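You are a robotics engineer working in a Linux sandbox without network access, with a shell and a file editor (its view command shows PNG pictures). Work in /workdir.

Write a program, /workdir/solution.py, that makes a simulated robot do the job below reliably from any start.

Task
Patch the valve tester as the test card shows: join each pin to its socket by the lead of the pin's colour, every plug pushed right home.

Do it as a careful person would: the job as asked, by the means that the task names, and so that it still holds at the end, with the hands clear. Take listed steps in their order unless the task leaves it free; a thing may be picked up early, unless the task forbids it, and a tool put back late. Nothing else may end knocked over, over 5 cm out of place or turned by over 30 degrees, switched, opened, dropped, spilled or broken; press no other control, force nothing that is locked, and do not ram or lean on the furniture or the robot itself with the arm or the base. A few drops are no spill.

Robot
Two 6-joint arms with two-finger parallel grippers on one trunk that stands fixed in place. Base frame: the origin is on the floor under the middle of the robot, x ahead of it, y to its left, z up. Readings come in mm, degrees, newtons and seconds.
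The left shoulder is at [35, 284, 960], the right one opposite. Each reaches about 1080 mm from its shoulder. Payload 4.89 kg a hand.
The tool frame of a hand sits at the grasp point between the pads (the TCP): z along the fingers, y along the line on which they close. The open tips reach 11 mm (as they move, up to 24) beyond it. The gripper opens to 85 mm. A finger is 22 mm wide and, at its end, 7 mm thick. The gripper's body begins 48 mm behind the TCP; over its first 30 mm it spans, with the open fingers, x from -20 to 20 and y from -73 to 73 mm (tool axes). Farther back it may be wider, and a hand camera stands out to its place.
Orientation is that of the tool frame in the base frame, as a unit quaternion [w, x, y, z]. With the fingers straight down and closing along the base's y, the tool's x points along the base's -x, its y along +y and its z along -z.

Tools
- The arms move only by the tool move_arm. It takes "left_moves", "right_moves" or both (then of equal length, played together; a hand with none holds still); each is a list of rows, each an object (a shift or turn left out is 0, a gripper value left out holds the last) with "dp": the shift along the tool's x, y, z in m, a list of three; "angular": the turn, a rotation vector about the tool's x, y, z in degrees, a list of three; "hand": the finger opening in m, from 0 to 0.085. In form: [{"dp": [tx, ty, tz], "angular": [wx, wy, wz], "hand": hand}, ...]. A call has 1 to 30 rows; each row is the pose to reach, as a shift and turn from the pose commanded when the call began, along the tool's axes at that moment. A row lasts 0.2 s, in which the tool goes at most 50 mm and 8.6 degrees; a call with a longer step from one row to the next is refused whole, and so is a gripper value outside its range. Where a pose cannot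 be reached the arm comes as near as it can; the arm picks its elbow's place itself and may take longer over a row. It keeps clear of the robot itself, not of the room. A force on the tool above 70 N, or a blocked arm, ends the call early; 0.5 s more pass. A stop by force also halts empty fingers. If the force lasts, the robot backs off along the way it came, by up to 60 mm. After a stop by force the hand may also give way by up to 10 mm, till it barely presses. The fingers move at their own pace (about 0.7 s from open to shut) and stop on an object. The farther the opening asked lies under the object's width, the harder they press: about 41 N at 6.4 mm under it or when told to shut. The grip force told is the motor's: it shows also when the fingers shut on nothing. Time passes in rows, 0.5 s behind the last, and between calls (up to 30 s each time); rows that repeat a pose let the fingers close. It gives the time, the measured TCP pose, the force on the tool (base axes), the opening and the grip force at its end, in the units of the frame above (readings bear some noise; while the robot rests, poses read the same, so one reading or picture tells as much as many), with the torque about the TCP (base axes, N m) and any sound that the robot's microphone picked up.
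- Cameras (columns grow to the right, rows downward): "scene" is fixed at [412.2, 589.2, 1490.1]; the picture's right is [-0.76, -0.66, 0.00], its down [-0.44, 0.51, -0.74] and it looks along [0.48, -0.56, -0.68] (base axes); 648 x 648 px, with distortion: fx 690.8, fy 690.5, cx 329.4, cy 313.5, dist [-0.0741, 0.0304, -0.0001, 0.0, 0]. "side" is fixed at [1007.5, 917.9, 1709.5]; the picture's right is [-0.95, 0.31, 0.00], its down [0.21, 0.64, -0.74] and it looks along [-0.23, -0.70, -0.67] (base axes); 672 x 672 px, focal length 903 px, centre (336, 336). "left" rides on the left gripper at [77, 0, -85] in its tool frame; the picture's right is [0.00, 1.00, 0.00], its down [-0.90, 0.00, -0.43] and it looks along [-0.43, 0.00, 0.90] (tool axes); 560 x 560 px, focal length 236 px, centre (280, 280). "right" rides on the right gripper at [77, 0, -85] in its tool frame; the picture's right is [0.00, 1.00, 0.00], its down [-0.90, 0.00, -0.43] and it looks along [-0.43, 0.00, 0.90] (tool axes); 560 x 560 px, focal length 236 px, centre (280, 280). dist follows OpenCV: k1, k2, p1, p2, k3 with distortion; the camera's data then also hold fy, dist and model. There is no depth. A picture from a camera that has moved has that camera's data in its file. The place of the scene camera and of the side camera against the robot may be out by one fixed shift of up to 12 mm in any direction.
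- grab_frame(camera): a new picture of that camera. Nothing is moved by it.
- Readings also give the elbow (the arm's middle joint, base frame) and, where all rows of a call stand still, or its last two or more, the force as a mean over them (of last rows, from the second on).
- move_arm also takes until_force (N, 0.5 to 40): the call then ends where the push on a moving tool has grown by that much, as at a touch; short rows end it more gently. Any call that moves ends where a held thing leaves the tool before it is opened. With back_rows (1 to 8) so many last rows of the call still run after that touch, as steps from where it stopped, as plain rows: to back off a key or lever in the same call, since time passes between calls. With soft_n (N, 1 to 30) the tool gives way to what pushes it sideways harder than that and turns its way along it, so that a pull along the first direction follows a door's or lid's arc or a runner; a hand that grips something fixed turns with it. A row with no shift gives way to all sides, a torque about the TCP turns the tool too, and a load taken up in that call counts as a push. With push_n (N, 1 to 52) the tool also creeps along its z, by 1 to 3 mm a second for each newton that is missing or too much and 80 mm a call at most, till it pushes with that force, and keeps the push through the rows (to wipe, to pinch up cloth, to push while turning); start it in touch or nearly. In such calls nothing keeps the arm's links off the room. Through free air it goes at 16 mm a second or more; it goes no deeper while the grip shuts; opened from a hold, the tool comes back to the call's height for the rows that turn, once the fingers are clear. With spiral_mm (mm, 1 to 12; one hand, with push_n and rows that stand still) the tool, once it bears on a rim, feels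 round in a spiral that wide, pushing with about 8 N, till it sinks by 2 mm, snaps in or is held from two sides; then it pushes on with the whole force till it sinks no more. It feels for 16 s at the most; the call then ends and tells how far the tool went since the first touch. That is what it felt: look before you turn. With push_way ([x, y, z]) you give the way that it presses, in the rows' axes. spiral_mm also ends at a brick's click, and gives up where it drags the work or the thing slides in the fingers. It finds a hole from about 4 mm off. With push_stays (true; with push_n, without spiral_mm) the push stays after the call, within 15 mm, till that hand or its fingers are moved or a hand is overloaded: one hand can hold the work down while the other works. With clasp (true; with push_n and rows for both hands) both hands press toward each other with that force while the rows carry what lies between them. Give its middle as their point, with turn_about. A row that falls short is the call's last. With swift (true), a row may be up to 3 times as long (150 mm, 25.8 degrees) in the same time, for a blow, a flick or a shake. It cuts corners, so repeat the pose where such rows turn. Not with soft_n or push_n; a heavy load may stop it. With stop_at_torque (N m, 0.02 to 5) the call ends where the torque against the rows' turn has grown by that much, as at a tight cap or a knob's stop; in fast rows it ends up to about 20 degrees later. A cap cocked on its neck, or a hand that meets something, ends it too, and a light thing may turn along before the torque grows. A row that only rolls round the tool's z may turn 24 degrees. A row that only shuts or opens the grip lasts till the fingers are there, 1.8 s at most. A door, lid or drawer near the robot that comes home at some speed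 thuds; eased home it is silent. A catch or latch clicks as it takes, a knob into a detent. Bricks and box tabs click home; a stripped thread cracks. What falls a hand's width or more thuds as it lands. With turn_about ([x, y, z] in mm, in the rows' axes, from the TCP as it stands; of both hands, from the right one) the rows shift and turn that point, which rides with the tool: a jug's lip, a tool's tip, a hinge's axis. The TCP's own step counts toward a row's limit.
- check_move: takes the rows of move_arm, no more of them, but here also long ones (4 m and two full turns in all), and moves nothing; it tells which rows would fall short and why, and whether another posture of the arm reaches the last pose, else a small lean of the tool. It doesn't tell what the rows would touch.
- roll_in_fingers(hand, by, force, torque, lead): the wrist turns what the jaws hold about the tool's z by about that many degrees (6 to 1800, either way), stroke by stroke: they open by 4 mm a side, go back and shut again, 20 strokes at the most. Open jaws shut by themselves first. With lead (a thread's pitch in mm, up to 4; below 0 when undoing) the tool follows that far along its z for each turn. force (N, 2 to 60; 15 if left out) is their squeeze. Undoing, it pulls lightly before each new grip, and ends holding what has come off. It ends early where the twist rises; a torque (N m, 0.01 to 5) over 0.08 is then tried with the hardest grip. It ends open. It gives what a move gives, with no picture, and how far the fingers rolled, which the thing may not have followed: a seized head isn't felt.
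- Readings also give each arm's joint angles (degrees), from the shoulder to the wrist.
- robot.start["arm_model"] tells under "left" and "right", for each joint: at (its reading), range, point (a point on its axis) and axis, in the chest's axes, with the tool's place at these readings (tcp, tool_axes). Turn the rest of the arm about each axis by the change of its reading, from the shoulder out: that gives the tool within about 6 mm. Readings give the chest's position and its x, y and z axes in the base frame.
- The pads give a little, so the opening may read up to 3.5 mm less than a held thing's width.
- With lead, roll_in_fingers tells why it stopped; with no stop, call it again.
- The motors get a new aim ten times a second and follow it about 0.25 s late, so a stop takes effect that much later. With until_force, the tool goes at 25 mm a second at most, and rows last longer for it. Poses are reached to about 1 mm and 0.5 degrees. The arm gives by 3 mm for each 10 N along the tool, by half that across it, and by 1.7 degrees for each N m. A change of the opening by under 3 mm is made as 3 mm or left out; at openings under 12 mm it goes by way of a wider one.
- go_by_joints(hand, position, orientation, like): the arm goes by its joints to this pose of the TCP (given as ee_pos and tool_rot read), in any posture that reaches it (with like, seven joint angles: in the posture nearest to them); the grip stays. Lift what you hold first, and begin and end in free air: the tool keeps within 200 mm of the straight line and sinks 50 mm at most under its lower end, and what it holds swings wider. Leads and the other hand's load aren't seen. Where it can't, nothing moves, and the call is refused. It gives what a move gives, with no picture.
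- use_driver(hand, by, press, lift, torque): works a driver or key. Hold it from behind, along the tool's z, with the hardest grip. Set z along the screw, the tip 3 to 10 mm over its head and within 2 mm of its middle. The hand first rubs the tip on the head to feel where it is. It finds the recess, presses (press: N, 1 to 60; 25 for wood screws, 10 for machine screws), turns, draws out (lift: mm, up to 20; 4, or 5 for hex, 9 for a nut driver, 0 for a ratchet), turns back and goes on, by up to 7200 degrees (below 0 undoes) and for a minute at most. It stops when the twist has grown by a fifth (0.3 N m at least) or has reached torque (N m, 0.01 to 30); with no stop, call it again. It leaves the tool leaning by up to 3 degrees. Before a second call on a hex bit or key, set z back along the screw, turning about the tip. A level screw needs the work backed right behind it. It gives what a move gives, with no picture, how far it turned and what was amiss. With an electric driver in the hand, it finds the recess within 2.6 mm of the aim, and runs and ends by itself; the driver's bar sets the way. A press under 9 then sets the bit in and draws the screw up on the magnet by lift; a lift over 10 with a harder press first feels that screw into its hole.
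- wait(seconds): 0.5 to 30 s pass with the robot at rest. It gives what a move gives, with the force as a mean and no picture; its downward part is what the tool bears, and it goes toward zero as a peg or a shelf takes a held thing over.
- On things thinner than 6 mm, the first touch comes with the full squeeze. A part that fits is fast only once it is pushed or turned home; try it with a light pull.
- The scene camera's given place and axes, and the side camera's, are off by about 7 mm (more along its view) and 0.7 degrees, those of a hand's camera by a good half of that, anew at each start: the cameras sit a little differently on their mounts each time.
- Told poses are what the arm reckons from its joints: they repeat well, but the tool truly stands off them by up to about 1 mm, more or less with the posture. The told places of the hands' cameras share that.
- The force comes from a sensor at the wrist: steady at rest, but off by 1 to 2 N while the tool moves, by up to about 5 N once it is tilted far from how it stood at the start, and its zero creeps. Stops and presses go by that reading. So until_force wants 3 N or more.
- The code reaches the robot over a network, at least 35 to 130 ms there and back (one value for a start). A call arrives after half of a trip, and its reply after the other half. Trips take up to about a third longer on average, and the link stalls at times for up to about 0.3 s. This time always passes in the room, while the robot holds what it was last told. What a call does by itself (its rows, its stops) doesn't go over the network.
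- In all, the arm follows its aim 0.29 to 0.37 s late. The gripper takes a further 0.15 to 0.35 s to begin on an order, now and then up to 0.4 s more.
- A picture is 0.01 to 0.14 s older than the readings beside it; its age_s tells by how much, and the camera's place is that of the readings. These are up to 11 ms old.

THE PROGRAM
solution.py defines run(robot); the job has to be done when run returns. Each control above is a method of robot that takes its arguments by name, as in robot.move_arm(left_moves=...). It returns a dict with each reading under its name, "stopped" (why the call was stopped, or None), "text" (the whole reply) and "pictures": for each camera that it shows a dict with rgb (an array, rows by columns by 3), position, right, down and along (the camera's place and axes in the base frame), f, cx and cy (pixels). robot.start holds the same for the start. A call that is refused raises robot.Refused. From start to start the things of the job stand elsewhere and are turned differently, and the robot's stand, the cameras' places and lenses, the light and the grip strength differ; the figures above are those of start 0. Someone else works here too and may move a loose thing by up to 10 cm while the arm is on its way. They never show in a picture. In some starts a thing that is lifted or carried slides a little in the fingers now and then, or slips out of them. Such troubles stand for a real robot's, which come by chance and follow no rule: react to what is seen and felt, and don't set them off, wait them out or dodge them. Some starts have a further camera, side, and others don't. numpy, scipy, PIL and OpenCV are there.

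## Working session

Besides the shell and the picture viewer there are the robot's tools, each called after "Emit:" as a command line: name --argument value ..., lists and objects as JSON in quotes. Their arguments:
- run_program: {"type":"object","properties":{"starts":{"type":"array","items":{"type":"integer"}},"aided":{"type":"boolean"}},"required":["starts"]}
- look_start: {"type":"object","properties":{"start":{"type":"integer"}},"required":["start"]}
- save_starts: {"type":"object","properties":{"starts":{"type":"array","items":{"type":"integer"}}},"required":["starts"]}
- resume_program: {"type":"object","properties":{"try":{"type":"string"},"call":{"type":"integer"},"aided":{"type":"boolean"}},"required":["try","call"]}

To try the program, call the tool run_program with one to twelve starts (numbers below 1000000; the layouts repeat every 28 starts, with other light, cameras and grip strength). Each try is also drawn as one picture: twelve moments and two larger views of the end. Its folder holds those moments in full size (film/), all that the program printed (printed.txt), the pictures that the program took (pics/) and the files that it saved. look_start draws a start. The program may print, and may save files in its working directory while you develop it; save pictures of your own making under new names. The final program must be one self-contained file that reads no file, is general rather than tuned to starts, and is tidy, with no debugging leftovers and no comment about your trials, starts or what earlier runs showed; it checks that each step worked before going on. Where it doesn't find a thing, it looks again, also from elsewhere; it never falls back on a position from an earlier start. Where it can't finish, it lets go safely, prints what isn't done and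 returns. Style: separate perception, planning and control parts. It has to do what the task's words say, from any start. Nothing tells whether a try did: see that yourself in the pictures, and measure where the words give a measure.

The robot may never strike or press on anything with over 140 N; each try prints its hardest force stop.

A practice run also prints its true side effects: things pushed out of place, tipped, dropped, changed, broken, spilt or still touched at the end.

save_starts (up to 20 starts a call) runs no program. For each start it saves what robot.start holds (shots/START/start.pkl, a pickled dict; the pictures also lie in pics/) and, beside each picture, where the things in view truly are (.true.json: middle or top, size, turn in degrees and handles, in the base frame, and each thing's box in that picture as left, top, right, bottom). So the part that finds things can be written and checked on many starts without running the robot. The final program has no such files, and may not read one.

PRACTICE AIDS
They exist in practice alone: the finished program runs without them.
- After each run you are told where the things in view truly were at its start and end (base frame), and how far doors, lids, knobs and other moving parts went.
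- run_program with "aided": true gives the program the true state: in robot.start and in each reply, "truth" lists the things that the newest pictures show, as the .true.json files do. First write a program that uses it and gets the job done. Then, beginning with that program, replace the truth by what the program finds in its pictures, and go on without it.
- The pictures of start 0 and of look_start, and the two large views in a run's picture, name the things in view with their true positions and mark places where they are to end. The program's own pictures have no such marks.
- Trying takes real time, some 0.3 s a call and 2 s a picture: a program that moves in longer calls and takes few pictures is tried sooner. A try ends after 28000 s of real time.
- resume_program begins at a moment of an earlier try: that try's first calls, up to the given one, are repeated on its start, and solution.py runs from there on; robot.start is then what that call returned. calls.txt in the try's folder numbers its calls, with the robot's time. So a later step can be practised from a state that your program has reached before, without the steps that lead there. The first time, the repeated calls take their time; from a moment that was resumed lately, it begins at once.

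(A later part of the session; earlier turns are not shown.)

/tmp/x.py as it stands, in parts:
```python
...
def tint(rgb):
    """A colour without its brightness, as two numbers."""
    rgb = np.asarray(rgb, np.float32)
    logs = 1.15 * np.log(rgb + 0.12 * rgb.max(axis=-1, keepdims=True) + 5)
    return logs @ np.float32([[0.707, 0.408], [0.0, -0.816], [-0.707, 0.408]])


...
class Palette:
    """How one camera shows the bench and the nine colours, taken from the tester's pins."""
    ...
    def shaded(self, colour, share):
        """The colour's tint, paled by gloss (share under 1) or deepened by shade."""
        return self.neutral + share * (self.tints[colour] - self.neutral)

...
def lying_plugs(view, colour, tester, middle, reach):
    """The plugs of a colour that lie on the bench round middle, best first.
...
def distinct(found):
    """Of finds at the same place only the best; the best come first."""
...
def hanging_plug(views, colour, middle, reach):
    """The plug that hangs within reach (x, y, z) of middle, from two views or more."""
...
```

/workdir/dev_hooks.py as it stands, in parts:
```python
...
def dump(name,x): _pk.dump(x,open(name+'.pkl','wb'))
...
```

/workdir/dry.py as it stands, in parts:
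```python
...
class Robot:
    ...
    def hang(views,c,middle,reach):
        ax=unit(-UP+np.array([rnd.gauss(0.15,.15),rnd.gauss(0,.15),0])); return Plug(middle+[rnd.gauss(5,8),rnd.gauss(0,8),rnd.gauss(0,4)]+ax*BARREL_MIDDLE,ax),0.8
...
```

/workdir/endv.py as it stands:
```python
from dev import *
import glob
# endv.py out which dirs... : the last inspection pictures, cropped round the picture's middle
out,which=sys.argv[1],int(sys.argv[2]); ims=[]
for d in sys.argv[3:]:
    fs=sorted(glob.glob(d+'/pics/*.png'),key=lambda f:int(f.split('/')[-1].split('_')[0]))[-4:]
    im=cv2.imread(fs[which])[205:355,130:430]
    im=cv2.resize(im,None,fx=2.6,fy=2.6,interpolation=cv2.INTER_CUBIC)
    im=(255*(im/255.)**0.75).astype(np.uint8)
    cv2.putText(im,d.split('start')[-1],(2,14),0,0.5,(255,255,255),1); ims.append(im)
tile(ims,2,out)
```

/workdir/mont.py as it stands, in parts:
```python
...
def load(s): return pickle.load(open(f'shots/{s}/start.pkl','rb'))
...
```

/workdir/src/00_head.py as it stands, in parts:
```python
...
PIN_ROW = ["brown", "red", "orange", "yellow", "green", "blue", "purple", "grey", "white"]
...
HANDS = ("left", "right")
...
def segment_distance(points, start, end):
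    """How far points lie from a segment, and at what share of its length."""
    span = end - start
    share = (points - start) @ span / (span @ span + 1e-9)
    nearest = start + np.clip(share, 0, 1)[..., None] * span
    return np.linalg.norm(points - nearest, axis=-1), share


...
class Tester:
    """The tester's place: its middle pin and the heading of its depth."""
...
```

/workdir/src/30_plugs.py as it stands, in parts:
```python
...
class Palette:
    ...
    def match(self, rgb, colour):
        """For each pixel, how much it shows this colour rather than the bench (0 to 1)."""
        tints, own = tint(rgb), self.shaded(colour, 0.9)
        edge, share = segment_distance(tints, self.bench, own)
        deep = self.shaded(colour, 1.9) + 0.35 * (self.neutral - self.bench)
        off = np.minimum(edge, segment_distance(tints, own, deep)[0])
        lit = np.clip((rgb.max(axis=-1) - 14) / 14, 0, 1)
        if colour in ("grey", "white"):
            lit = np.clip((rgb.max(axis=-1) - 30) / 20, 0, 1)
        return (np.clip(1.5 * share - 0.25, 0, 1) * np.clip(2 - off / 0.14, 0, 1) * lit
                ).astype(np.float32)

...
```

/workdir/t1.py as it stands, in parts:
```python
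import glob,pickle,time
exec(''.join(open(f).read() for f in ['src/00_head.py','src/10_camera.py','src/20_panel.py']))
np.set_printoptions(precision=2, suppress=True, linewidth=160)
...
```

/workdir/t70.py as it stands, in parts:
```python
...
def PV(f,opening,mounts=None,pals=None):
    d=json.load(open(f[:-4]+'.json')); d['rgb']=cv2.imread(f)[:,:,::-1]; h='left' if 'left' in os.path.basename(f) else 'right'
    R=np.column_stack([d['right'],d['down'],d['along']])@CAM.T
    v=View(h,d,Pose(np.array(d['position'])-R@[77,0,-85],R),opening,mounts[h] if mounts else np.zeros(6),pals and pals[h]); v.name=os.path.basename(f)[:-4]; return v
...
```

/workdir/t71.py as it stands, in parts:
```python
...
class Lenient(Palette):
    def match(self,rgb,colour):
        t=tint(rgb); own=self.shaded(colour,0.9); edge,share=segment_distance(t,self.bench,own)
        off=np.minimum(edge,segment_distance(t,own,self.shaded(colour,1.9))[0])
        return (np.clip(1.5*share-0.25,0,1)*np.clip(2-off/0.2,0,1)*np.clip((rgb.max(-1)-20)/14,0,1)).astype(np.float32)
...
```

```bash
cd /workdir && cat /tmp/bash_jobs.1000/99d94ccaa4c8/stdout && cat > t72.py <<'E'
from dev import *
res=pickle.load(open('hang.pkl','rb')); np.set_printoptions(precision=2)
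def pal(d): P=Palette.__new__(Palette); P.__dict__.update(d); return P
rows={c:[] for c in PIN_ROW}
for run,(t,m,pals,out,fs) in res.items():
    for o in out:
        if o['plug'] is None: continue
        P=pal(pals[o['hand']]); c=o['colour']
        ms=[P.match(px,c).mean() for px in o['px']]
        u=P.tints[c]-P.neutral; n=np.array([-u[1],u[0]])/max(np.linalg.norm(u),1e-6)
        k=int(np.argmin(ms)); tt=tint(np.median(o['px'][k],0))-P.neutral
        rows[c].append((min(ms),tt@u/max(u@u,1e-6),tt@n,(P.neutral-P.bench)@n,np.median(o['px'][k].max(1)),run[-4:],o['a'][-14:]))
for c,r in rows.items():
    if not r: continue
    a=np.array([x[:5] for x in r]); print(c,len(r),'match',np.percentile(a[:,0],[0,2,10,50]),'share',np.percentile(a[:,1],[0,50,100]),'side',np.percentile(a[:,2],[0,50,100]),'warm side %.2f'%a[:,3].mean(),'level',np.percentile(a[:,4],[0,50]))
    for x in sorted(r)[:4]: print('    ',np.array(x[:5]),x[5:])
E
python t72.py
```

```text
52 935 5
brown 104 match [0.93 0.94 0.97 0.99] share [1.03 1.7  1.99] side [-0.15 -0.1  -0.02] warm side 0.02 level [38.93 63.65]
     [ 0.93  1.85 -0.15  0.   60.65] ('1039', 's/305_left.png')
     [ 0.94  1.76 -0.13  0.   92.86] ('1049', 's/384_left.png')
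     [ 0.94  1.68 -0.1   0.04 42.78] ('1089', '/366_right.png')
     [ 0.94  1.59 -0.12  0.03 74.42] ('1081', '/367_right.png')
red 104 match [0.7  0.98 1.   1.  ] share [1.13 1.35 1.52] side [-0.12 -0.06  0.  ] warm side -0.09 level [ 76.25 128.13]
     [ 0.7   1.13 -0.1  -0.04 97.86] ('1074', 's/453_left.png')
     [  0.98   1.44  -0.12  -0.11 113.64] ('1089', 's/437_left.png')
     [  0.98   1.44  -0.08  -0.1  116.52] ('1087', 's/435_left.png')
     [  0.99   1.52  -0.11  -0.09 124.59] ('1061', 's/436_left.png')
orange 104 match [0.8  0.85 0.94 0.99] share [1.03 1.37 1.54] side [-0.16 -0.1   0.02] warm side 0.11 level [113.54 161.03]
     [  0.8    1.49  -0.16   0.08 159.47] ('1036', 's/519_left.png')
     [  0.8    1.38  -0.15   0.11 171.73] ('1081', 's/523_left.png')
     [  0.85   1.4   -0.14   0.1  186.69] ('1076', 's/528_left.png')
     [  0.86   1.4   -0.14   0.1  141.3 ] ('1064', 's/524_left.png')
yellow 104 match [1. 1. 1. 1.] share [1.06 1.28 1.59] side [-0.05 -0.02  0.11] warm side 0.22 level [110.4  156.27]
     [  1.     1.16   0.11   0.22 123.37] ('1052', '/239_right.png')
     [  1.     1.09   0.06   0.23 110.4 ] ('1061', '/240_right.png')
     [  1.     1.06  -0.     0.22 138.84] ('1091', 's/142_left.png')
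     [  1.     1.09   0.02   0.18 122.1 ] ('1063', 's/137_left.png')
green 110 match [0.29 0.35 0.71 0.98] share [1.07 1.18 1.32] side [-0.21 -0.09  0.04] warm side 0.28 level [51.13 90.84]
     [ 0.29  1.21 -0.21  0.3  90.15] ('1091', 's/251_left.png')
     [ 0.3   1.21 -0.21  0.3  90.14] ('1091', 's/253_left.png')
     [ 0.34  1.2  -0.2   0.3  99.07] ('1091', 's/245_left.png')
     [ 0.41  1.2  -0.19  0.3  91.92] ('1091', 's/234_left.png')
blue 53 match [0.99 0.99 1.   1.  ] share [0.96 1.14 1.22] side [0.03 0.05 0.09] warm side -0.12 level [ 43.46 105.68]
     [ 0.99  0.99  0.04 -0.12 64.21] ('1044', '/087_right.png')
     [ 0.99  1.06  0.07 -0.12 59.88] ('1075', '/088_right.png')
     [ 0.99  1.04  0.06 -0.12 59.12] ('1051', '/088_right.png')
     [ 1.    0.96  0.04 -0.12 67.6 ] ('1072', '/085_right.png')
purple 103 match [0.97 0.98 1.   1.  ] share [0.92 1.03 1.13] side [-0.06  0.04  0.12] warm side -0.33 level [52.31 79.39]
     [ 0.97  1.12  0.11 -0.27 70.75] ('1063', 's/399_left.png')
     [ 0.98  0.99 -0.06 -0.33 59.29] ('1036', '/149_right.png')
     [  0.98   1.1    0.11  -0.38 110.26] ('1083', 's/160_left.png')
     [ 0.99  0.97 -0.02 -0.34 57.68] ('1054', '/149_right.png')
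grey 248 match [0.51 0.69 0.79 0.93] share [0. 0. 0.] side [0. 0. 0.] warm side 0.00 level [ 40.21 115.27]
     [ 0.51  0.    0.    0.   93.65] ('1063', 's/452_left.png')
     [ 0.57  0.    0.    0.   91.94] ('1063', 's/457_left.png')
     [ 0.63  0.    0.    0.   40.21] ('1043', '/305_right.png')
     [  0.65   0.     0.     0.   107.59] ('1083', 's/221_left.png')
```

```bash
cd /workdir && python - <<'E'
s=open('src/10_camera.py').read()
old='''        """For each pixel, how much it shows this colour rather than the bench (0 to 1)."""
        tints, own = tint(rgb), self.shaded(colour, 0.9)
        edge, share = segment_distance(tints, self.bench, own)
        deep = self.shaded(colour, 1.9) + 0.35 * (self.neutral - self.bench)
        off = np.minimum(edge, segment_distance(tints, own, deep)[0])
'''
new='''        """For each pixel, how much it shows this colour rather than the bench (0 to 1).

        The colour may blend with the bench's at an edge, lie in deep shade, or be lit by the bench.
        """
        tints, own = tint(rgb), self.shaded(colour, 0.9)
        off, share = segment_distance(tints, self.bench, own)
        for depth, bench_light in ((1.9, -0.35), (1.25, 0.45)):
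            far = self.shaded(colour, depth) + bench_light * (self.bench - self.neutral)
            off = np.minimum(off, segment_distance(tints, own, far)[0])
'''
assert old in s; open('src/10_camera.py','w').write(s.replace(old,new))
E
python t72.py | grep -v "^    " | cut -c1-60
cat > t73.py <<'E'
import os; os.environ['OMP_NUM_THREADS']=os.environ['OPENBLAS_NUM_THREADS']='1'
from t70 import *
from multiprocessing import Pool
cv2.setNumThreads(1)
class Old(Palette):
    def match(self, rgb, colour):
        tints, own = tint(rgb), self.shaded(colour, 0.9)
        edge, share = segment_distance(tints, self.bench, own)
        deep = self.shaded(colour, 1.9) + 0.35 * (self.neutral - self.bench)
        off = np.minimum(edge, segment_distance(tints, own, deep)[0])
        lit = np.clip((rgb.max(axis=-1) - 14) / 14, 0, 1)
        if colour in ("grey", "white"): lit = np.clip((rgb.max(axis=-1) - 30) / 20, 0, 1)
        return (np.clip(1.5 * share - 0.25, 0, 1) * np.clip(2 - off / 0.14, 0, 1) * lit).astype(np.float32)
res=pickle.load(open('hang.pkl','rb'))
def pal(d,K): P=K.__new__(K); P.__dict__.update(d); return P
def one(run):
    (o,y),m,pals,out,fs=res[run]; t=Tester(o,y); r={}
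    hs=['left' in os.path.basename(f) for f in fs]; cuts=[i for i in range(1,len(hs)) if hs[i]!=hs[i-1]]
    def tool(f): return PV(f,85.).tool
    ov=[f for f in fs[:34] if abs(tool(f).p[2]-o[2]-110)<5 and abs(abs(tool(f).p[1]-o[1])-270)<8][:4]
    for K in (Old,Palette):
        P={h:pal(pals[h],K) for h in HANDS}; hang=[]
        for x in out:
            if x['plug'] is not None and x['colour'] in('green','purple'):
                p,fit=hanging_plug([PV(f,45.,m,P) for f in (x['a'],x['b'])],x['colour'],x['mid'],(70,70,55))
                hang.append((x['colour'],fit,p and p.middle))
        vs=[PV(f,85.,m,P) for f in ov]
        ly={c:[(f.fit,f.plug.middle) for f in distinct([f for v in vs for f in lying_plugs(v,c,t,v.tool.p,300)])] for c in ('green','purple','blue','yellow')}
        r[K.__name__]=(hang,ly,len(ov))
    return run,r
if __name__=='__main__':
    with Pool(2) as P: pickle.dump(dict(P.map(one,sorted(res),1)),open('cmp.pkl','wb'))
E
time python t73.py
```

```text
brown 104 match [0.93 0.94 0.97 0.99] share [1.03 1.7  1.99]
red 104 match [0.7  0.98 1.   1.  ] share [1.13 1.35 1.52] s
orange 104 match [0.8  0.85 0.94 0.99] share [1.03 1.37 1.54
yellow 104 match [1. 1. 1. 1.] share [1.06 1.28 1.59] side [
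green 110 match [0.29 0.35 0.71 0.98] share [1.07 1.18 1.32]
blue 53 match [0.99 0.99 1.   1.  ] share [0.96 1.14 1.22] s
purple 103 match [0.97 0.98 1.   1.  ] share [0.92 1.03 1.13
grey 248 match [0.51 0.69 0.79 0.93] share [0. 0. 0.] side [Traceback (most recent call last):
  File "<stdin>", line 18, in <module>
AssertionError

real	3m52.279s
user	7m28.634s
sys	0m5.701s
```

```bash
cd /workdir && python - <<'E' && python t72.py | grep -v "^    " | cut -c1-45 && time python t73.py && cat > t74.py <<'F' && python t74.py
import glob
old='''        """For each pixel, how much it shows this colour rather than the bench (0 to 1)."""
        tints, own = tint(rgb), self.shaded(colour, 0.9)
        edge, share = segment_distance(tints, self.bench, own)
        deep = self.shaded(colour, 1.9) + 0.35 * (self.neutral - self.bench)
        off = np.minimum(edge, segment_distance(tints, own, deep)[0])
'''
new='''        """For each pixel, how much it shows this colour rather than the bench (0 to 1).

        The colour may blend with the bench's at an edge, lie in deep shade, or lean toward the bench's.
        """
        tints, own = tint(rgb), self.shaded(colour, 0.9)
        off, share = segment_distance(tints, self.bench, own)
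        for depth, lean in ((1.9, -0.35), (1.25, 0.45)):
            far = self.shaded(colour, depth) + lean * (self.bench - self.neutral)
            off = np.minimum(off, segment_distance(tints, own, far)[0])
'''
f,=[f for f in glob.glob('src/*.py') if old in open(f).read()]
s=open(f).read(); open(f,'w').write(s.replace(old,new)); print('edited',f)
E
import pickle,numpy as np
np.set_printoptions(precision=2,suppress=True)
R=pickle.load(open('cmp.pkl','rb'))
for c in ('green','purple'):
    for K in ('Old','Palette'): print('hang',c,K,np.percentile([h[1] for r in R.values() for h in r[K][0] if h[0]==c],[0,2,10,50]))
    print('  shift max',max(np.linalg.norm(a[2]-b[2]) for r in R.values() for a,b in zip(r['Old'][0],r['Palette'][0]) if a[0]==c and a[2] is not None and b[2] is not None))
for c in ('green','purple','blue','yellow'):
    for K in ('Old','Palette'): print('lying',c,K,np.bincount([len(r[K][1][c]) for r in R.values()]),np.percentile([f[0] for r in R.values() for f in r[K][1][c][:2]],[0,10,50]))
    for run,r in R.items():
        a,b=r['Old'][1][c][:2],r['Palette'][1][c][:2]
        if len(a)!=len(b) or any(min(np.linalg.norm(x[1]-y[1]) for y in b)>3 for x in a): print('  differs',run,a,b)
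print('overviews',np.bincount([r['Old'][2] for r in R.values()]))
F
```

```text
edited src/30_plugs.py
brown 104 match [0.93 0.94 0.97 0.99] share [
red 104 match [0.7  0.98 1.   1.  ] share [1.
orange 104 match [0.8  0.85 0.94 0.99] share 
yellow 104 match [1. 1. 1. 1.] share [1.06 1.
green 110 match [1. 1. 1. 1.] share [1.07 1.1
blue 53 match [0.99 1.   1.   1.  ] share [0.
purple 103 match [0.98 0.99 1.   1.  ] share 
grey 248 match [0.51 0.69 0.79 0.93] share [0
hang green Old [0.   0.   0.69 0.78]
hang green Palette [0.67 0.7  0.71 0.8 ]
  shift max 0.23972930600936437
hang purple Old [0.65 0.67 0.69 0.76]
hang purple Palette [0.66 0.67 0.69 0.76]
  shift max 0.16769483953188763
lying green Old [ 0  0 52] [0.63 0.68 0.73]
lying green Palette [ 0  0 52] [0.64 0.69 0.73]
lying purple Old [ 0  0 52] [0.56 0.63 0.68]
lying purple Palette [ 0  0 52] [0.56 0.63 0.69]
lying blue Old [ 0  0 52] [0.64 0.7  0.76]
lying blue Palette [ 0  0 52] [0.64 0.7  0.76]
lying yellow Old [ 0  0 52] [0.68 0.75 0.79]
lying yellow Palette [ 0  0 52] [0.68 0.75 0.79]
overviews [ 0  0  0  0 52]
real	4m9.601s
user	8m2.714s
sys	0m5.404s
```

```bash
cd /workdir && python clean.py solution.py && diff old/solution_032.py solution.py; cp solution.py old/solution_035.py; rm -rf old/src_035; cp -r src old/src_035
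```

```text
unused def run
2343 lines; longest 110 0 []
480c480,483
<         """For each pixel, how much it shows this colour rather than the bench (0 to 1)."""
---
>         """For each pixel, how much it shows this colour rather than the bench (0 to 1).
> 
>         The colour may blend with the bench's at an edge, lie in deep shade, or lean toward the bench's.
>         """
482,484c485,488
<         edge, share = segment_distance(tints, self.bench, own)
<         deep = self.shaded(colour, 1.9) + 0.35 * (self.neutral - self.bench)
<         off = np.minimum(edge, segment_distance(tints, own, deep)[0])
---
>         off, share = segment_distance(tints, self.bench, own)
>         for depth, lean in ((1.9, -0.35), (1.25, 0.45)):
>             far = self.shaded(colour, depth) + lean * (self.bench - self.neutral)
>             off = np.minimum(off, segment_distance(tints, own, far)[0])
```

Emit:
run_program --starts '[1091]'

```text
start 1091: the program ran to its end; ended at 1788 s after 691 calls; force stops 0; side effects: none; picture: runs/035_start1091/film.png
truly, at the start (base frame, mm): brown test lead middle [697.0, 161.0, 743.0]; brown test plug middle [687.0, 74.0, 746.0], turned 4.0 degrees; brown test plug middle [721.0, 77.0, 746.0], turned 4.0 degrees; red test lead middle [870.0, -491.0, 743.0]; red test plug middle [847.0, -406.0, 746.0], turned 4.0 degrees; red test plug middle [881.0, -404.0, 746.0], turned 4.0 degrees; orange test lead middle [932.0, 142.0, 743.0]; orange test plug middle [915.0, 56.0, 746.0], turned 0.0 degrees; orange test plug middle [949.0, 56.0, 746.0], turned 0.0 degrees; yellow test lead middle [684.0, -394.0, 743.0]; yellow test plug middle [701.0, -309.0, 746.0], turned -23.0 degrees; yellow test plug middle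 [733.0, -322.0, 746.0], turned -23.0 degrees; green test lead middle [776.0, 175.0, 743.0]; green test plug middle [764.0, 89.0, 746.0], turned 4.0 degrees; green test plug middle [798.0, 91.0, 746.0], turned 4.0 degrees; blue test lead middle [933.0, -500.0, 743.0]
truly, at the end (base frame, mm): brown test lead middle [831.0, -61.0, 845.0]; brown test plug middle [815.0, -49.0, 792.0], turned -99.0 degrees; brown test plug middle [876.0, -110.0, 811.0], turned 129.0 degrees; red test lead middle [833.0, -105.0, 874.0]; red test plug middle [820.0, -83.0, 792.0], turned 29.0 degrees; red test plug middle [872.0, -76.0, 811.0], turned -58.0 degrees; orange test lead middle [833.0, -91.0, 881.0]; orange test plug middle [868.0, -42.0, 811.0], turned 149.0 degrees; orange test plug middle [824.0, -116.0, 792.0], turned -171.0 degrees; yellow test lead middle [859.0, -178.0, 839.0]; yellow test plug middle [894.0, -244.0, 811.0], turned 102.0 degrees; yellow test plug middle [829.0, -150.0, 792.0], turned 23.0 degrees; green test lead middle [842.0, -239.0, 869.0]; green test plug middle [899.0, -278.0, 811.0], turned -34.0 degrees; green test plug middle [833.0, -184.0, 792.0], turned -155.0 degrees; blue test lead middle [850.0, -241.0, 852.0]
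All nine leads are patched.
```

```bash
cd /workdir && cmp solution.py old/solution_035.py && echo same; ls runs | tail -3
```

```text
same
034_start1090
034_start1091
035_start1091
```

Emit:
run_program --starts '[1092,1094,1097,1100,1102,1105,1108,1111,1113,1116,1117,1119]'

```text
start 1092: the program ran to its end; ended at 1732 s after 647 calls; force stops 0; side effects: none; picture: runs/036_start1092/film.png
truly, at the start (base frame, mm): brown test lead middle [720.0, 314.0, 743.0]; brown test plug middle [706.0, 228.0, 746.0], turned 2.0 degrees; brown test plug middle [740.0, 229.0, 746.0], turned 2.0 degrees; red test lead middle [865.0, -332.0, 743.0]; red test plug middle [848.0, -247.0, 746.0], turned 0.0 degrees; red test plug middle [882.0, -247.0, 746.0], turned 0.0 degrees; orange test lead middle [932.0, 292.0, 743.0]; orange test plug middle [915.0, 206.0, 746.0], turned 0.0 degrees; orange test plug middle [949.0, 206.0, 746.0], turned 0.0 degrees; yellow test lead middle [693.0, -333.0, 743.0]; yellow test plug middle [700.0, -246.0, 746.0], turned -16.0 degrees; yellow test plug middle [733.0, -256.0, 746.0], turned -16.0 degrees; green test lead middle [790.0, 344.0, 743.0]; green test plug middle [773.0, 258.0, 746.0], turned 0.0 degrees; green test plug middle [807.0, 258.0, 746.0], turned 0.0 degrees; blue test lead middle [964.0, -373.0, 743.0]
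truly, at the end (base frame, mm): brown test lead middle [810.0, 96.0, 876.0]; brown test plug middle [848.0, 45.0, 811.0], turned 170.0 degrees; brown test plug middle [804.0, 118.0, 792.0], turned -179.0 degrees; red test lead middle [808.0, 59.0, 873.0]; red test plug middle [800.0, 85.0, 792.0], turned 27.0 degrees; red test plug middle [852.0, 79.0, 811.0], turned -94.0 degrees; orange test lead middle [810.0, 77.0, 882.0]; orange test plug middle [856.0, 112.0, 811.0], turned 169.0 degrees; orange test plug middle [796.0, 51.0, 792.0], turned 174.0 degrees; yellow test lead middle [776.0, -41.0, 872.0]; yellow test plug middle [792.0, 17.0, 792.0], turned -74.0 degrees; yellow test plug middle [832.0, -90.0, 811.0], turned 122.0 degrees; green test lead middle [773.0, -72.0, 866.0]; green test plug middle [829.0, -124.0, 811.0], turned -49.0 degrees; green test plug middle [788.0, -17.0, 792.0], turned -139.0 degrees; blue test lead middle [788.0, -81.0, 854.0]
All nine leads are patched.

start 1094: the program ran to its end; ended at 1703 s after 648 calls; force stops 0; side effects: none; picture: runs/036_start1094/film.png
truly, at the start (base frame, mm): brown test lead middle [712.0, 197.0, 743.0]; brown test plug middle [700.0, 111.0, 746.0], turned 3.0 degrees; brown test plug middle [734.0, 112.0, 746.0], turned 3.0 degrees; red test lead middle [866.0, -448.0, 743.0]; red test plug middle [846.0, -363.0, 746.0], turned 2.0 degrees; red test plug middle [880.0, -362.0, 746.0], turned 2.0 degrees; orange test lead middle [929.0, 206.0, 743.0]; orange test plug middle [916.0, 120.0, 746.0], turned 3.0 degrees; orange test plug middle [950.0, 121.0, 746.0], turned 3.0 degrees; yellow test lead middle [696.0, -463.0, 743.0]; yellow test plug middle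 [696.0, -375.0, 746.0], turned -11.0 degrees; yellow test plug middle [729.0, -382.0, 746.0], turned -11.0 degrees; green test lead middle [791.0, 204.0, 743.0]; green test plug middle [779.0, 118.0, 746.0], turned 3.0 degrees; green test plug middle [813.0, 120.0, 746.0], turned 3.0 degrees; blue test lead middle [997.0, -464.0, 743.0]
truly, at the end (base frame, mm): brown test lead middle [790.0, -10.0, 843.0]; brown test plug middle [773.0, 2.0, 792.0], turned -98.0 degrees; brown test plug middle [836.0, -57.0, 811.0], turned 124.0 degrees; red test lead middle [793.0, -53.0, 873.0]; red test plug middle [779.0, -32.0, 792.0], turned 34.0 degrees; red test plug middle [831.0, -23.0, 811.0], turned -58.0 degrees; orange test lead middle [794.0, -41.0, 880.0]; orange test plug middle [825.0, 10.0, 811.0], turned 150.0 degrees; orange test plug middle [784.0, -65.0, 792.0], turned -161.0 degrees; yellow test lead middle [823.0, -138.0, 873.0]; yellow test plug middle [858.0, -191.0, 811.0], turned 97.0 degrees; yellow test plug middle [789.0, -99.0, 792.0], turned 24.0 degrees; green test lead middle [820.0, -169.0, 877.0]; green test plug middle [795.0, -132.0, 792.0], turned -126.0 degrees; green test plug middle [863.0, -225.0, 811.0], turned -96.0 degrees; blue test lead middle [813.0, -192.0, 852.0]
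All nine leads are patched.

start 1097: the program ran to its end; ended at 1721 s after 679 calls; force stops 0; side effects: none; picture: runs/036_start1097/film.png
truly, at the start (base frame, mm): brown test lead middle [641.0, 149.0, 743.0]; brown test plug middle [628.0, 63.0, 746.0], turned 3.0 degrees; brown test plug middle [662.0, 65.0, 746.0], turned 3.0 degrees; red test lead middle [812.0, -498.0, 743.0]; red test plug middle [794.0, -412.0, 746.0], turned 1.0 degrees; red test plug middle [828.0, -412.0, 746.0], turned 1.0 degrees; orange test lead middle [883.0, 134.0, 743.0]; orange test plug middle [863.0, 49.0, 746.0], turned -2.0 degrees; orange test plug middle [897.0, 48.0, 746.0], turned -2.0 degrees; yellow test lead middle [644.0, -390.0, 743.0]; yellow test plug middle [650.0, -303.0, 746.0], turned -15.0 degrees; yellow test plug middle [682.0, -312.0, 746.0], turned -15.0 degrees; green test lead middle [716.0, 125.0, 743.0]; green test plug middle [723.0, 38.0, 746.0], turned 15.0 degrees; green test plug middle [755.0, 47.0, 746.0], turned 15.0 degrees; blue test lead middle [864.0, -507.0, 743.0]
truly, at the end (base frame, mm): brown test lead middle [792.0, -54.0, 847.0]; brown test plug middle [777.0, -42.0, 792.0], turned -108.0 degrees; brown test plug middle [827.0, -112.0, 811.0], turned 94.0 degrees; red test lead middle [786.0, -100.0, 874.0]; red test plug middle [776.0, -76.0, 792.0], turned 25.0 degrees; red test plug middle [828.0, -78.0, 811.0], turned -69.0 degrees; orange test lead middle [789.0, -89.0, 880.0]; orange test plug middle [830.0, -44.0, 811.0], turned 127.0 degrees; orange test plug middle [774.0, -110.0, 792.0], turned -180.0 degrees; yellow test lead middle [798.0, -188.0, 873.0]; yellow test plug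 middle [822.0, -248.0, 811.0], turned 90.0 degrees; yellow test plug middle [773.0, -144.0, 792.0], turned 11.0 degrees; green test lead middle [789.0, -220.0, 877.0]; green test plug middle [772.0, -178.0, 792.0], turned -159.0 degrees; green test plug middle [820.0, -282.0, 811.0], turned -112.0 degrees; blue test lead middle [777.0, -241.0, 852.0]
All nine leads are patched.

start 1100: the program ran to its end; ended at 1709 s after 648 calls; force stops 0; side effects: none; picture: runs/036_start1100/film.png
truly, at the start (base frame, mm): brown test lead middle [634.0, 149.0, 743.0]; brown test plug middle [631.0, 62.0, 746.0], turned 9.0 degrees; brown test plug middle [664.0, 67.0, 746.0], turned 9.0 degrees; red test lead middle [815.0, -432.0, 743.0]; red test plug middle [798.0, -347.0, 746.0], turned 0.0 degrees; red test plug middle [832.0, -347.0, 746.0], turned 0.0 degrees; orange test lead middle [886.0, 199.0, 743.0]; orange test plug middle [868.0, 113.0, 746.0], turned 0.0 degrees; orange test plug middle [902.0, 113.0, 746.0], turned 0.0 degrees; yellow test lead middle [633.0, -351.0, 743.0]; yellow test plug middle [636.0, -264.0, 746.0], turned -13.0 degrees; yellow test plug middle [669.0, -272.0, 746.0], turned -13.0 degrees; green test lead middle [758.0, 240.0, 743.0]; green test plug middle [726.0, 159.0, 746.0], turned -10.0 degrees; green test plug middle [760.0, 153.0, 746.0], turned -10.0 degrees; blue test lead middle [892.0, -435.0, 743.0]
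truly, at the end (base frame, mm): brown test lead middle [733.0, -24.0, 876.0]; brown test plug middle [789.0, -43.0, 811.0], turned 109.0 degrees; brown test plug middle [734.0, 23.0, 792.0], turned -172.0 degrees; red test lead middle [747.0, -35.0, 873.0]; red test plug middle [735.0, -11.0, 792.0], turned 25.0 degrees; red test plug middle [788.0, -9.0, 811.0], turned -65.0 degrees; orange test lead middle [749.0, -25.0, 880.0]; orange test plug middle [786.0, 25.0, 811.0], turned 116.0 degrees; orange test plug middle [737.0, -45.0, 792.0], turned 176.0 degrees; yellow test lead middle [765.0, -120.0, 874.0]; yellow test plug middle [795.0, -179.0, 811.0], turned 96.0 degrees; yellow test plug middle [738.0, -79.0, 792.0], turned 16.0 degrees; green test lead middle [752.0, -159.0, 880.0]; green test plug middle [740.0, -113.0, 792.0], turned -170.0 degrees; green test plug middle [797.0, -213.0, 811.0], turned -103.0 degrees; blue test lead middle [751.0, -177.0, 853.0]
All nine leads are patched.

start 1102: the program ran to its end; ended at 1652 s after 653 calls; force stops 0; side effects: none; picture: runs/036_start1102/film.png
truly, at the start (base frame, mm): brown test lead middle [668.0, 133.0, 743.0]; brown test plug middle [658.0, 47.0, 746.0], turned 5.0 degrees; brown test plug middle [692.0, 50.0, 746.0], turned 5.0 degrees; red test lead middle [828.0, -487.0, 743.0]; red test plug middle [797.0, -402.0, 746.0], turned 9.0 degrees; red test plug middle [832.0, -404.0, 746.0], turned 10.0 degrees; orange test lead middle [882.0, 142.0, 743.0]; orange test plug middle [865.0, 56.0, 746.0], turned 0.0 degrees; orange test plug middle [899.0, 56.0, 746.0], turned 0.0 degrees; yellow test lead middle [659.0, -441.0, 743.0]; yellow test plug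 middle [644.0, -355.0, 746.0], turned -2.0 degrees; yellow test plug middle [678.0, -356.0, 746.0], turned -2.0 degrees; green test lead middle [743.0, 130.0, 743.0]; green test plug middle [726.0, 44.0, 746.0], turned 0.0 degrees; green test plug middle [760.0, 45.0, 746.0], turned 0.0 degrees; blue test lead middle [867.0, -525.0, 744.0]
truly, at the end (base frame, mm): brown test lead middle [770.0, -58.0, 846.0]; brown test plug middle [755.0, -47.0, 792.0], turned -104.0 degrees; brown test plug middle [808.0, -115.0, 811.0], turned 96.0 degrees; red test lead middle [766.0, -102.0, 873.0]; red test plug middle [808.0, -81.0, 811.0], turned 112.0 degrees; red test plug middle [755.0, -81.0, 792.0], turned -158.0 degrees; orange test lead middle [770.0, -95.0, 880.0]; orange test plug middle [808.0, -47.0, 811.0], turned 124.0 degrees; orange test plug middle [755.0, -115.0, 792.0], turned -177.0 degrees; yellow test lead middle [778.0, -193.0, 876.0]; yellow test plug middle [809.0, -251.0, 811.0], turned 91.0 degrees; yellow test plug middle [756.0, -149.0, 792.0], turned 14.0 degrees; green test lead middle [769.0, -224.0, 878.0]; green test plug middle [756.0, -183.0, 792.0], turned -152.0 degrees; green test plug middle [809.0, -285.0, 811.0], turned -107.0 degrees; blue test lead middle [765.0, -247.0, 850.0]
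All nine leads are patched.

start 1105: the program ran to its end; ended at 2098 s after 848 calls; force stops 0; side effects: none; picture: runs/036_start1105/film.png
truly, at the start (base frame, mm): brown test lead middle [657.0, 301.0, 743.0]; brown test plug middle [637.0, 216.0, 746.0], turned -2.0 degrees; brown test plug middle [671.0, 215.0, 746.0], turned -2.0 degrees; red test lead middle [815.0, -332.0, 743.0]; red test plug middle [798.0, -247.0, 746.0], turned 0.0 degrees; red test plug middle [832.0, -247.0, 746.0], turned 0.0 degrees; orange test lead middle [880.0, 303.0, 743.0]; orange test plug middle [865.0, 217.0, 746.0], turned 1.0 degrees; orange test plug middle [899.0, 218.0, 746.0], turned 1.0 degrees; yellow test lead middle [651.0, -194.0, 743.0]; yellow test plug middle [661.0, -108.0, 746.0], turned -18.0 degrees; yellow test plug middle [694.0, -118.0, 746.0], turned -18.0 degrees; green test lead middle [697.0, 166.0, 743.0]; green test plug middle [649.0, 94.0, 746.0], turned -23.0 degrees; green test plug middle [680.0, 81.0, 746.0], turned -23.0 degrees; blue test lead middle [985.0, -334.0, 743.0]
truly, at the end (base frame, mm): brown test lead middle [769.0, 57.0, 878.0]; brown test plug middle [826.0, 44.0, 811.0], turned 137.0 degrees; brown test plug middle [762.0, 101.0, 792.0], turned -163.0 degrees; red test lead middle [782.0, 46.0, 873.0]; red test plug middle [768.0, 68.0, 792.0], turned 36.0 degrees; red test plug middle [820.0, 77.0, 811.0], turned -58.0 degrees; orange test lead middle [756.0, 74.0, 873.0]; orange test plug middle [774.0, 34.0, 792.0], turned -97.0 degrees; orange test plug middle [814.0, 111.0, 811.0], turned 112.0 degrees; yellow test lead middle [817.0, -34.0, 868.0]; yellow test plug middle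 [849.0, -90.0, 811.0], turned 103.0 degrees; yellow test plug middle [780.0, 1.0, 792.0], turned 22.0 degrees; green test lead middle [810.0, -69.0, 877.0]; green test plug middle [786.0, -33.0, 792.0], turned -131.0 degrees; green test plug middle [855.0, -124.0, 811.0], turned -94.0 degrees; blue test lead middle [803.0, -91.0, 847.0]
white lead: no plug hangs from the hand
white lead: no plug hangs from the hand
white lead: no plug hangs from the hand
white lead: no plug hangs from the hand
white lead: no plug hangs from the hand
white lead: no plug hangs from the hand
white lead: no plug hangs from the hand
white lead: no plug hangs from the hand
white lead: no plug hangs from the hand
white lead: no plug hangs from the hand
All nine leads are patched.

start 1108: the program ran to its end; ended at 1696 s after 638 calls; force stops 0; side effects: none; picture: runs/036_start1108/film.png
truly, at the start (base frame, mm): brown test lead middle [680.0, 319.0, 743.0]; brown test plug middle [657.0, 235.0, 746.0], turned -4.0 degrees; brown test plug middle [691.0, 232.0, 746.0], turned -4.0 degrees; red test lead middle [809.0, -329.0, 743.0]; red test plug middle [798.0, -243.0, 746.0], turned -4.0 degrees; red test plug middle [832.0, -245.0, 746.0], turned -4.0 degrees; orange test lead middle [887.0, 287.0, 743.0]; orange test plug middle [868.0, 202.0, 746.0], turned -1.0 degrees; orange test plug middle [902.0, 202.0, 746.0], turned -1.0 degrees; yellow test lead middle [641.0, -226.0, 743.0]; yellow test plug middle [624.0, -140.0, 746.0], turned 0.0 degrees; yellow test plug middle [658.0, -140.0, 746.0], turned 0.0 degrees; green test lead middle [744.0, 292.0, 743.0]; green test plug middle [727.0, 206.0, 746.0], turned 0.0 degrees; green test plug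 middle [761.0, 206.0, 746.0], turned 0.0 degrees; blue test lead middle [917.0, -346.0, 743.0]
truly, at the end (base frame, mm): brown test lead middle [742.0, 98.0, 845.0]; brown test plug middle [726.0, 109.0, 792.0], turned -102.0 degrees; brown test plug middle [784.0, 46.0, 811.0], turned 107.0 degrees; red test lead middle [742.0, 51.0, 871.0]; red test plug middle [729.0, 75.0, 792.0], turned 33.0 degrees; red test plug middle [781.0, 80.0, 811.0], turned -63.0 degrees; orange test lead middle [743.0, 65.0, 881.0]; orange test plug middle [778.0, 114.0, 811.0], turned 137.0 degrees; orange test plug middle [732.0, 41.0, 792.0], turned -177.0 degrees; yellow test lead middle [767.0, -30.0, 867.0]; yellow test plug middle [796.0, -90.0, 811.0], turned 100.0 degrees; yellow test plug middle [735.0, 7.0, 792.0], turned 16.0 degrees; green test lead middle [760.0, -65.0, 877.0]; green test plug middle [738.0, -27.0, 792.0], turned -148.0 degrees; green test plug middle [799.0, -124.0, 811.0], turned -100.0 degrees; blue test lead middle [750.0, -89.0, 846.0]
All nine leads are patched.

start 1111: the program ran to its end; ended at 1706 s after 658 calls; force stops 0; side effects: none; picture: runs/036_start1111/film.png
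truly, at the start (base frame, mm): brown test lead middle [733.0, 127.0, 745.0]; brown test plug middle [698.0, 48.0, 746.0], turned -16.0 degrees; brown test plug middle [730.0, 39.0, 746.0], turned -16.0 degrees; red test lead middle [868.0, -404.0, 743.0]; red test plug middle [850.0, -318.0, 746.0], turned 0.0 degrees; red test plug middle [884.0, -318.0, 746.0], turned 0.0 degrees; orange test lead middle [932.0, 242.0, 743.0]; orange test plug middle [915.0, 156.0, 746.0], turned 0.0 degrees; orange test plug middle [949.0, 156.0, 746.0], turned 0.0 degrees; yellow test lead middle [723.0, -423.0, 743.0]; yellow test plug middle [698.0, -339.0, 746.0], turned 6.0 degrees; yellow test plug middle [733.0, -336.0, 746.0], turned 5.0 degrees; green test lead middle [680.0, 210.0, 743.0]; green test plug middle [697.0, 124.0, 746.0], turned 23.0 degrees; green test plug middle [729.0, 138.0, 746.0], turned 23.0 degrees; blue test lead middle [949.0, -427.0, 743.0]
truly, at the end (base frame, mm): brown test lead middle [841.0, 33.0, 881.0]; brown test plug middle [884.0, -7.0, 811.0], turned 150.0 degrees; brown test plug middle [839.0, 67.0, 792.0], turned 166.0 degrees; red test lead middle [845.0, 7.0, 872.0]; red test plug middle [835.0, 33.0, 792.0], turned 21.0 degrees; red test plug middle [888.0, 27.0, 811.0], turned -76.0 degrees; orange test lead middle [846.0, 23.0, 882.0]; orange test plug middle [891.0, 61.0, 811.0], turned 146.0 degrees; orange test plug middle [831.0, -1.0, 792.0], turned 175.0 degrees; yellow test lead middle [847.0, -79.0, 873.0]; yellow test plug middle [868.0, -142.0, 811.0], turned 92.0 degrees; yellow test plug middle [828.0, -35.0, 792.0], turned -6.0 degrees; green test lead middle [832.0, -113.0, 878.0]; green test plug middle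 [824.0, -68.0, 792.0], turned -139.0 degrees; green test plug middle [865.0, -176.0, 811.0], turned -108.0 degrees; blue test lead middle [824.0, -132.0, 854.0]
A lead came taut between the hands.
All nine leads are patched.

start 1113: the program ran to its end; ended at 1659 s after 667 calls; force stops 0; side effects: none; picture: runs/036_start1113/film.png
truly, at the start (base frame, mm): brown test lead middle [701.0, 92.0, 743.0]; brown test plug middle [643.0, 27.0, 746.0], turned -30.0 degrees; brown test plug middle [673.0, 10.0, 746.0], turned -30.0 degrees; red test lead middle [801.0, -502.0, 743.0]; red test plug middle [798.0, -415.0, 746.0], turned -9.0 degrees; red test plug middle [831.0, -420.0, 746.0], turned -9.0 degrees; orange test lead middle [882.0, 142.0, 743.0]; orange test plug middle [865.0, 56.0, 746.0], turned 0.0 degrees; orange test plug middle [899.0, 56.0, 746.0], turned 0.0 degrees; yellow test lead middle [690.0, -501.0, 743.0]; yellow test plug middle [655.0, -422.0, 746.0], turned 13.0 degrees; yellow test plug middle [688.0, -414.0, 746.0], turned 13.0 degrees; green test lead middle [744.0, 142.0, 743.0]; green test plug middle [727.0, 57.0, 746.0], turned 0.0 degrees; green test plug middle [761.0, 56.0, 746.0], turned 0.0 degrees; blue test lead middle [942.0, -482.0, 743.0]
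truly, at the end (base frame, mm): brown test lead middle [798.0, -44.0, 845.0]; brown test plug middle [787.0, -28.0, 792.0], turned -73.0 degrees; brown test plug middle [830.0, -102.0, 811.0], turned 93.0 degrees; red test lead middle [790.0, -87.0, 873.0]; red test plug middle [783.0, -61.0, 792.0], turned 13.0 degrees; red test plug middle [835.0, -68.0, 811.0], turned -73.0 degrees; orange test lead middle [795.0, -76.0, 880.0]; orange test plug middle [839.0, -35.0, 811.0], turned 121.0 degrees; orange test plug middle [778.0, -95.0, 792.0], turned -178.0 degrees; yellow test lead middle [796.0, -175.0, 872.0]; yellow test plug middle [812.0, -237.0, 811.0], turned 78.0 degrees; yellow test plug middle [774.0, -129.0, 792.0], turned 9.0 degrees; green test lead middle [767.0, -213.0, 876.0]; green test plug middle [808.0, -270.0, 811.0], turned 71.0 degrees; green test plug middle [769.0, -162.0, 792.0], turned 81.0 degrees; blue test lead middle [770.0, -224.0, 852.0]
Something was heard to fall.
green lead: the fingers missed the plug
All nine leads are patched.

start 1116: the program ran to its end; ended at 1657 s after 641 calls; force stops 0; side effects: none; picture: runs/036_start1116/film.png
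truly, at the start (base frame, mm): brown test lead middle [627.0, 297.0, 743.0]; brown test plug middle [642.0, 212.0, 746.0], turned 21.0 degrees; brown test plug middle [674.0, 224.0, 746.0], turned 21.0 degrees; red test lead middle [728.0, -221.0, 743.0]; red test plug middle [687.0, -146.0, 746.0], turned -3.0 degrees; red test plug middle [721.0, -147.0, 746.0], turned -3.0 degrees; orange test lead middle [876.0, 312.0, 743.0]; orange test plug middle [867.0, 226.0, 746.0], turned 5.0 degrees; orange test plug middle [900.0, 229.0, 746.0], turned 5.0 degrees; yellow test lead middle [690.0, -376.0, 743.0]; yellow test plug middle [651.0, -298.0, 746.0], turned 15.0 degrees; yellow test plug middle [684.0, -289.0, 746.0], turned 15.0 degrees; green test lead middle [753.0, 317.0, 743.0]; green test plug middle [729.0, 234.0, 746.0], turned -5.0 degrees; green test plug middle [762.0, 231.0, 746.0], turned -5.0 degrees; blue test lead middle [888.0, -363.0, 743.0]
truly, at the end (base frame, mm): brown test lead middle [802.0, 62.0, 880.0]; brown test plug middle [853.0, 35.0, 811.0], turned 166.0 degrees; brown test plug middle [798.0, 101.0, 792.0], turned -168.0 degrees; red test lead middle [821.0, 54.0, 873.0]; red test plug middle [799.0, 67.0, 792.0], turned 73.0 degrees; red test plug middle [852.0, 69.0, 811.0], turned -36.0 degrees; orange test lead middle [790.0, 72.0, 875.0]; orange test plug middle [801.0, 33.0, 792.0], turned -110.0 degrees; orange test plug middle [851.0, 103.0, 811.0], turned 136.0 degrees; yellow test lead middle [796.0, -61.0, 872.0]; yellow test plug middle [802.0, -1.0, 792.0], turned -67.0 degrees; yellow test plug middle [859.0, -101.0, 811.0], turned 141.0 degrees; green test lead middle [797.0, -93.0, 868.0]; green test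 plug middle [860.0, -135.0, 811.0], turned -39.0 degrees; green test plug middle [803.0, -35.0, 792.0], turned -146.0 degrees; blue test lead middle [813.0, -98.0, 853.0]
All nine leads are patched.

start 1117: the program ran to its end; ended at 1638 s after 644 calls; force stops 0; side effects: none; picture: runs/036_start1117/film.png
truly, at the start (base frame, mm): brown test lead middle [742.0, 202.0, 745.0]; brown test plug middle [702.0, 129.0, 746.0], turned -23.0 degrees; brown test plug middle [733.0, 115.0, 746.0], turned -23.0 degrees; red test lead middle [860.0, -322.0, 743.0]; red test plug middle [845.0, -236.0, 746.0], turned -1.0 degrees; red test plug middle [879.0, -237.0, 746.0], turned -1.0 degrees; orange test lead middle [932.0, 292.0, 743.0]; orange test plug middle [915.0, 206.0, 746.0], turned 0.0 degrees; orange test plug middle [949.0, 206.0, 746.0], turned 0.0 degrees; yellow test lead middle [686.0, -248.0, 743.0]; yellow test plug middle [686.0, -161.0, 746.0], turned -11.0 degrees; yellow test plug middle [719.0, -168.0, 746.0], turned -11.0 degrees; green test lead middle [708.0, 289.0, 743.0]; green test plug middle [690.0, 204.0, 746.0], turned -1.0 degrees; green test plug middle [724.0, 203.0, 746.0], turned -1.0 degrees; blue test lead middle [1043.0, -320.0, 743.0]
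truly, at the end (base frame, mm): brown test lead middle [828.0, 81.0, 874.0]; brown test plug middle [874.0, 57.0, 811.0], turned 166.0 degrees; brown test plug middle [825.0, 128.0, 792.0], turned -152.0 degrees; red test lead middle [833.0, 73.0, 876.0]; red test plug middle [823.0, 94.0, 792.0], turned 30.0 degrees; red test plug middle [876.0, 91.0, 811.0], turned -90.0 degrees; orange test lead middle [828.0, 88.0, 882.0]; orange test plug middle [877.0, 125.0, 811.0], turned 167.0 degrees; orange test plug middle [821.0, 60.0, 792.0], turned 177.0 degrees; yellow test lead middle [847.0, -16.0, 867.0]; yellow test plug middle [867.0, -79.0, 811.0], turned 103.0 degrees; yellow test plug middle [819.0, 26.0, 792.0], turned -15.0 degrees; green test lead middle [831.0, -50.0, 877.0]; green test plug middle [818.0, -8.0, 792.0], turned -119.0 degrees; green test plug middle [865.0, -113.0, 811.0], turned -107.0 degrees; blue test lead middle [822.0, -71.0, 853.0]
All nine leads are patched.

start 1119: the program ran to its end; ended at 1689 s after 662 calls; force stops 0; side effects: none; picture: runs/036_start1119/film.png
truly, at the start (base frame, mm): brown test lead middle [697.0, 161.0, 743.0]; brown test plug middle [687.0, 74.0, 746.0], turned 4.0 degrees; brown test plug middle [721.0, 77.0, 746.0], turned 4.0 degrees; red test lead middle [870.0, -491.0, 743.0]; red test plug middle [847.0, -406.0, 746.0], turned 4.0 degrees; red test plug middle [881.0, -404.0, 746.0], turned 4.0 degrees; orange test lead middle [932.0, 142.0, 743.0]; orange test plug middle [915.0, 56.0, 746.0], turned 0.0 degrees; orange test plug middle [949.0, 56.0, 746.0], turned 0.0 degrees; yellow test lead middle [684.0, -394.0, 743.0]; yellow test plug middle [701.0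, -309.0, 746.0], turned -23.0 degrees; yellow test plug middle [733.0, -322.0, 746.0], turned -23.0 degrees; green test lead middle [776.0, 175.0, 743.0]; green test plug middle [764.0, 89.0, 746.0], turned 4.0 degrees; green test plug middle [798.0, 91.0, 746.0], turned 4.0 degrees; blue test lead middle [933.0, -500.0, 743.0]
truly, at the end (base frame, mm): brown test lead middle [822.0, -91.0, 878.0]; brown test plug middle [876.0, -110.0, 811.0], turned 153.0 degrees; brown test plug middle [815.0, -49.0, 792.0], turned -164.0 degrees; red test lead middle [834.0, -105.0, 874.0]; red test plug middle [820.0, -83.0, 792.0], turned 29.0 degrees; red test plug middle [872.0, -76.0, 811.0], turned -58.0 degrees; orange test lead middle [834.0, -91.0, 881.0]; orange test plug middle [868.0, -42.0, 811.0], turned 156.0 degrees; orange test plug middle [824.0, -116.0, 792.0], turned -163.0 degrees; yellow test lead middle [834.0, -207.0, 875.0]; yellow test plug middle [829.0, -150.0, 792.0], turned -31.0 degrees; yellow test plug middle [894.0, -244.0, 811.0], turned 130.0 degrees; green test lead middle [850.0, -220.0, 875.0]; green test plug middle [833.0, -184.0, 792.0], turned -124.0 degrees; green test plug middle [899.0, -278.0, 811.0], turned -95.0 degrees; blue test lead middle [850.0, -243.0, 849.0]
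All nine leads are patched.
```

```bash
cd /workdir && cmp solution.py old/solution_035.py && echo same; R=(runs/036_start*); python endv.py v/a.png 0 ${R[@]:0:6} && python endv.py v/b.png 0 ${R[@]:6:6}; for s in 1105 1113; do echo == $s; ls runs/036_start$s/pics | grep png | sed 's/.png//;s/_left/L/;s/_right/R/' | tr '\n' ' '; echo; done
```

```text
same
== 1105
000L 000R 000_scene 000_side 003L 006L 008L 010L 013L 015L 019R 022R 024R 027R 029R 032R 036L 038L 041L 045R 047R 050R 070L 072L 074L 078L 086R 088R 090R 096R 099R 102L 106L 117R 120R 124R 134L 150R 152R 154R 158R 165L 167L 169L 173L 176R 179L 182L 192R 196R 199R 208R 222L 224L 227L 230L 237R 239R 241R 245R 248L 251R 254R 264L 267L 270L 280R 294L 296L 299L 301L 303L 306L 313R 315R 317R 320R 323R 326L 329L 338R 342R 345R 354L 368R 370R 372R 375R 382L 384L 386L 389L 391R 395L 398L 407R 410R 413R 422R 436L 438L 440L 443L 449R 451R 453R 458R 461R 464L 467L 476R 479R 482R 492L 505R 507R 510R 513R 519L 521L 523L 527L 529R 532L 536L 545R 548R 551R 560L 574R 576R 578R 581R 587L 589L 591L 595L 597L 600R 603R 612L 615L 618L 627L 630L 642R 644R 647R 649R 652R 655R 659R 661R 664R 666R 669R 671R 679R 681R 684R 686R 689R 691R 696R 698R 701R 703R 706R 708R 712R 714R 717R 719R 722R 724R 733R 735R 738R 740R 743R 745R 749R 751R 754R 756R 759R 761R 765R 767R 770R 772R 776R 778R 786R 788R 791R 793R 796R 798R 802R 804R 807R 809R 812R 814R 822L 824L 827R 829R 832L 834L 836L 848R 850R 852R 855R 862L 864L 866L 871L 873L 876R 879R 889L 892L 895L 904L 906L 909R 911R 
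== 1113
000L 000R 000_scene 000_side 003L 006L 008L 011L 013L 017R 020R 022R 025R 027R 030R 034L 036L 039L 043R 045R 048R 068L 070L 072L 076L 084R 086R 088R 092R 095R 098L 102L 113R 116R 120R 130L 146R 148R 150R 153R 160L 162L 164L 169L 172R 175L 178L 188R 192R 195R 204R 218L 220L 223L 226L 233R 235R 237R 240R 243L 246R 249R 259L 262L 265L 275R 289L 291L 293L 296L 303R 305R 307R 310R 313R 316L 319L 329R 332R 335R 344L 358R 360R 362R 366R 372L 374L 376L 380L 383R 386L 389L 398R 402R 405R 414R 428L 430L 432L 435L 442R 444R 446R 451R 453R 456L 459L 469R 472R 475R 484L 500R 502R 504R 508R 514L 516L 518L 523L 525R 528L 531L 540R 543R 546R 556L 558L 568L 577L 579L 581L 597R 599R 601R 605R 611L 613L 615L 619L 621L 624R 627R 636L 639L 642L 651L 665R 667R 669R 672R 679L 681L 683L 687L 689L 692R 695R 704L 707L 710L 719L 721L 724R 726R 
```

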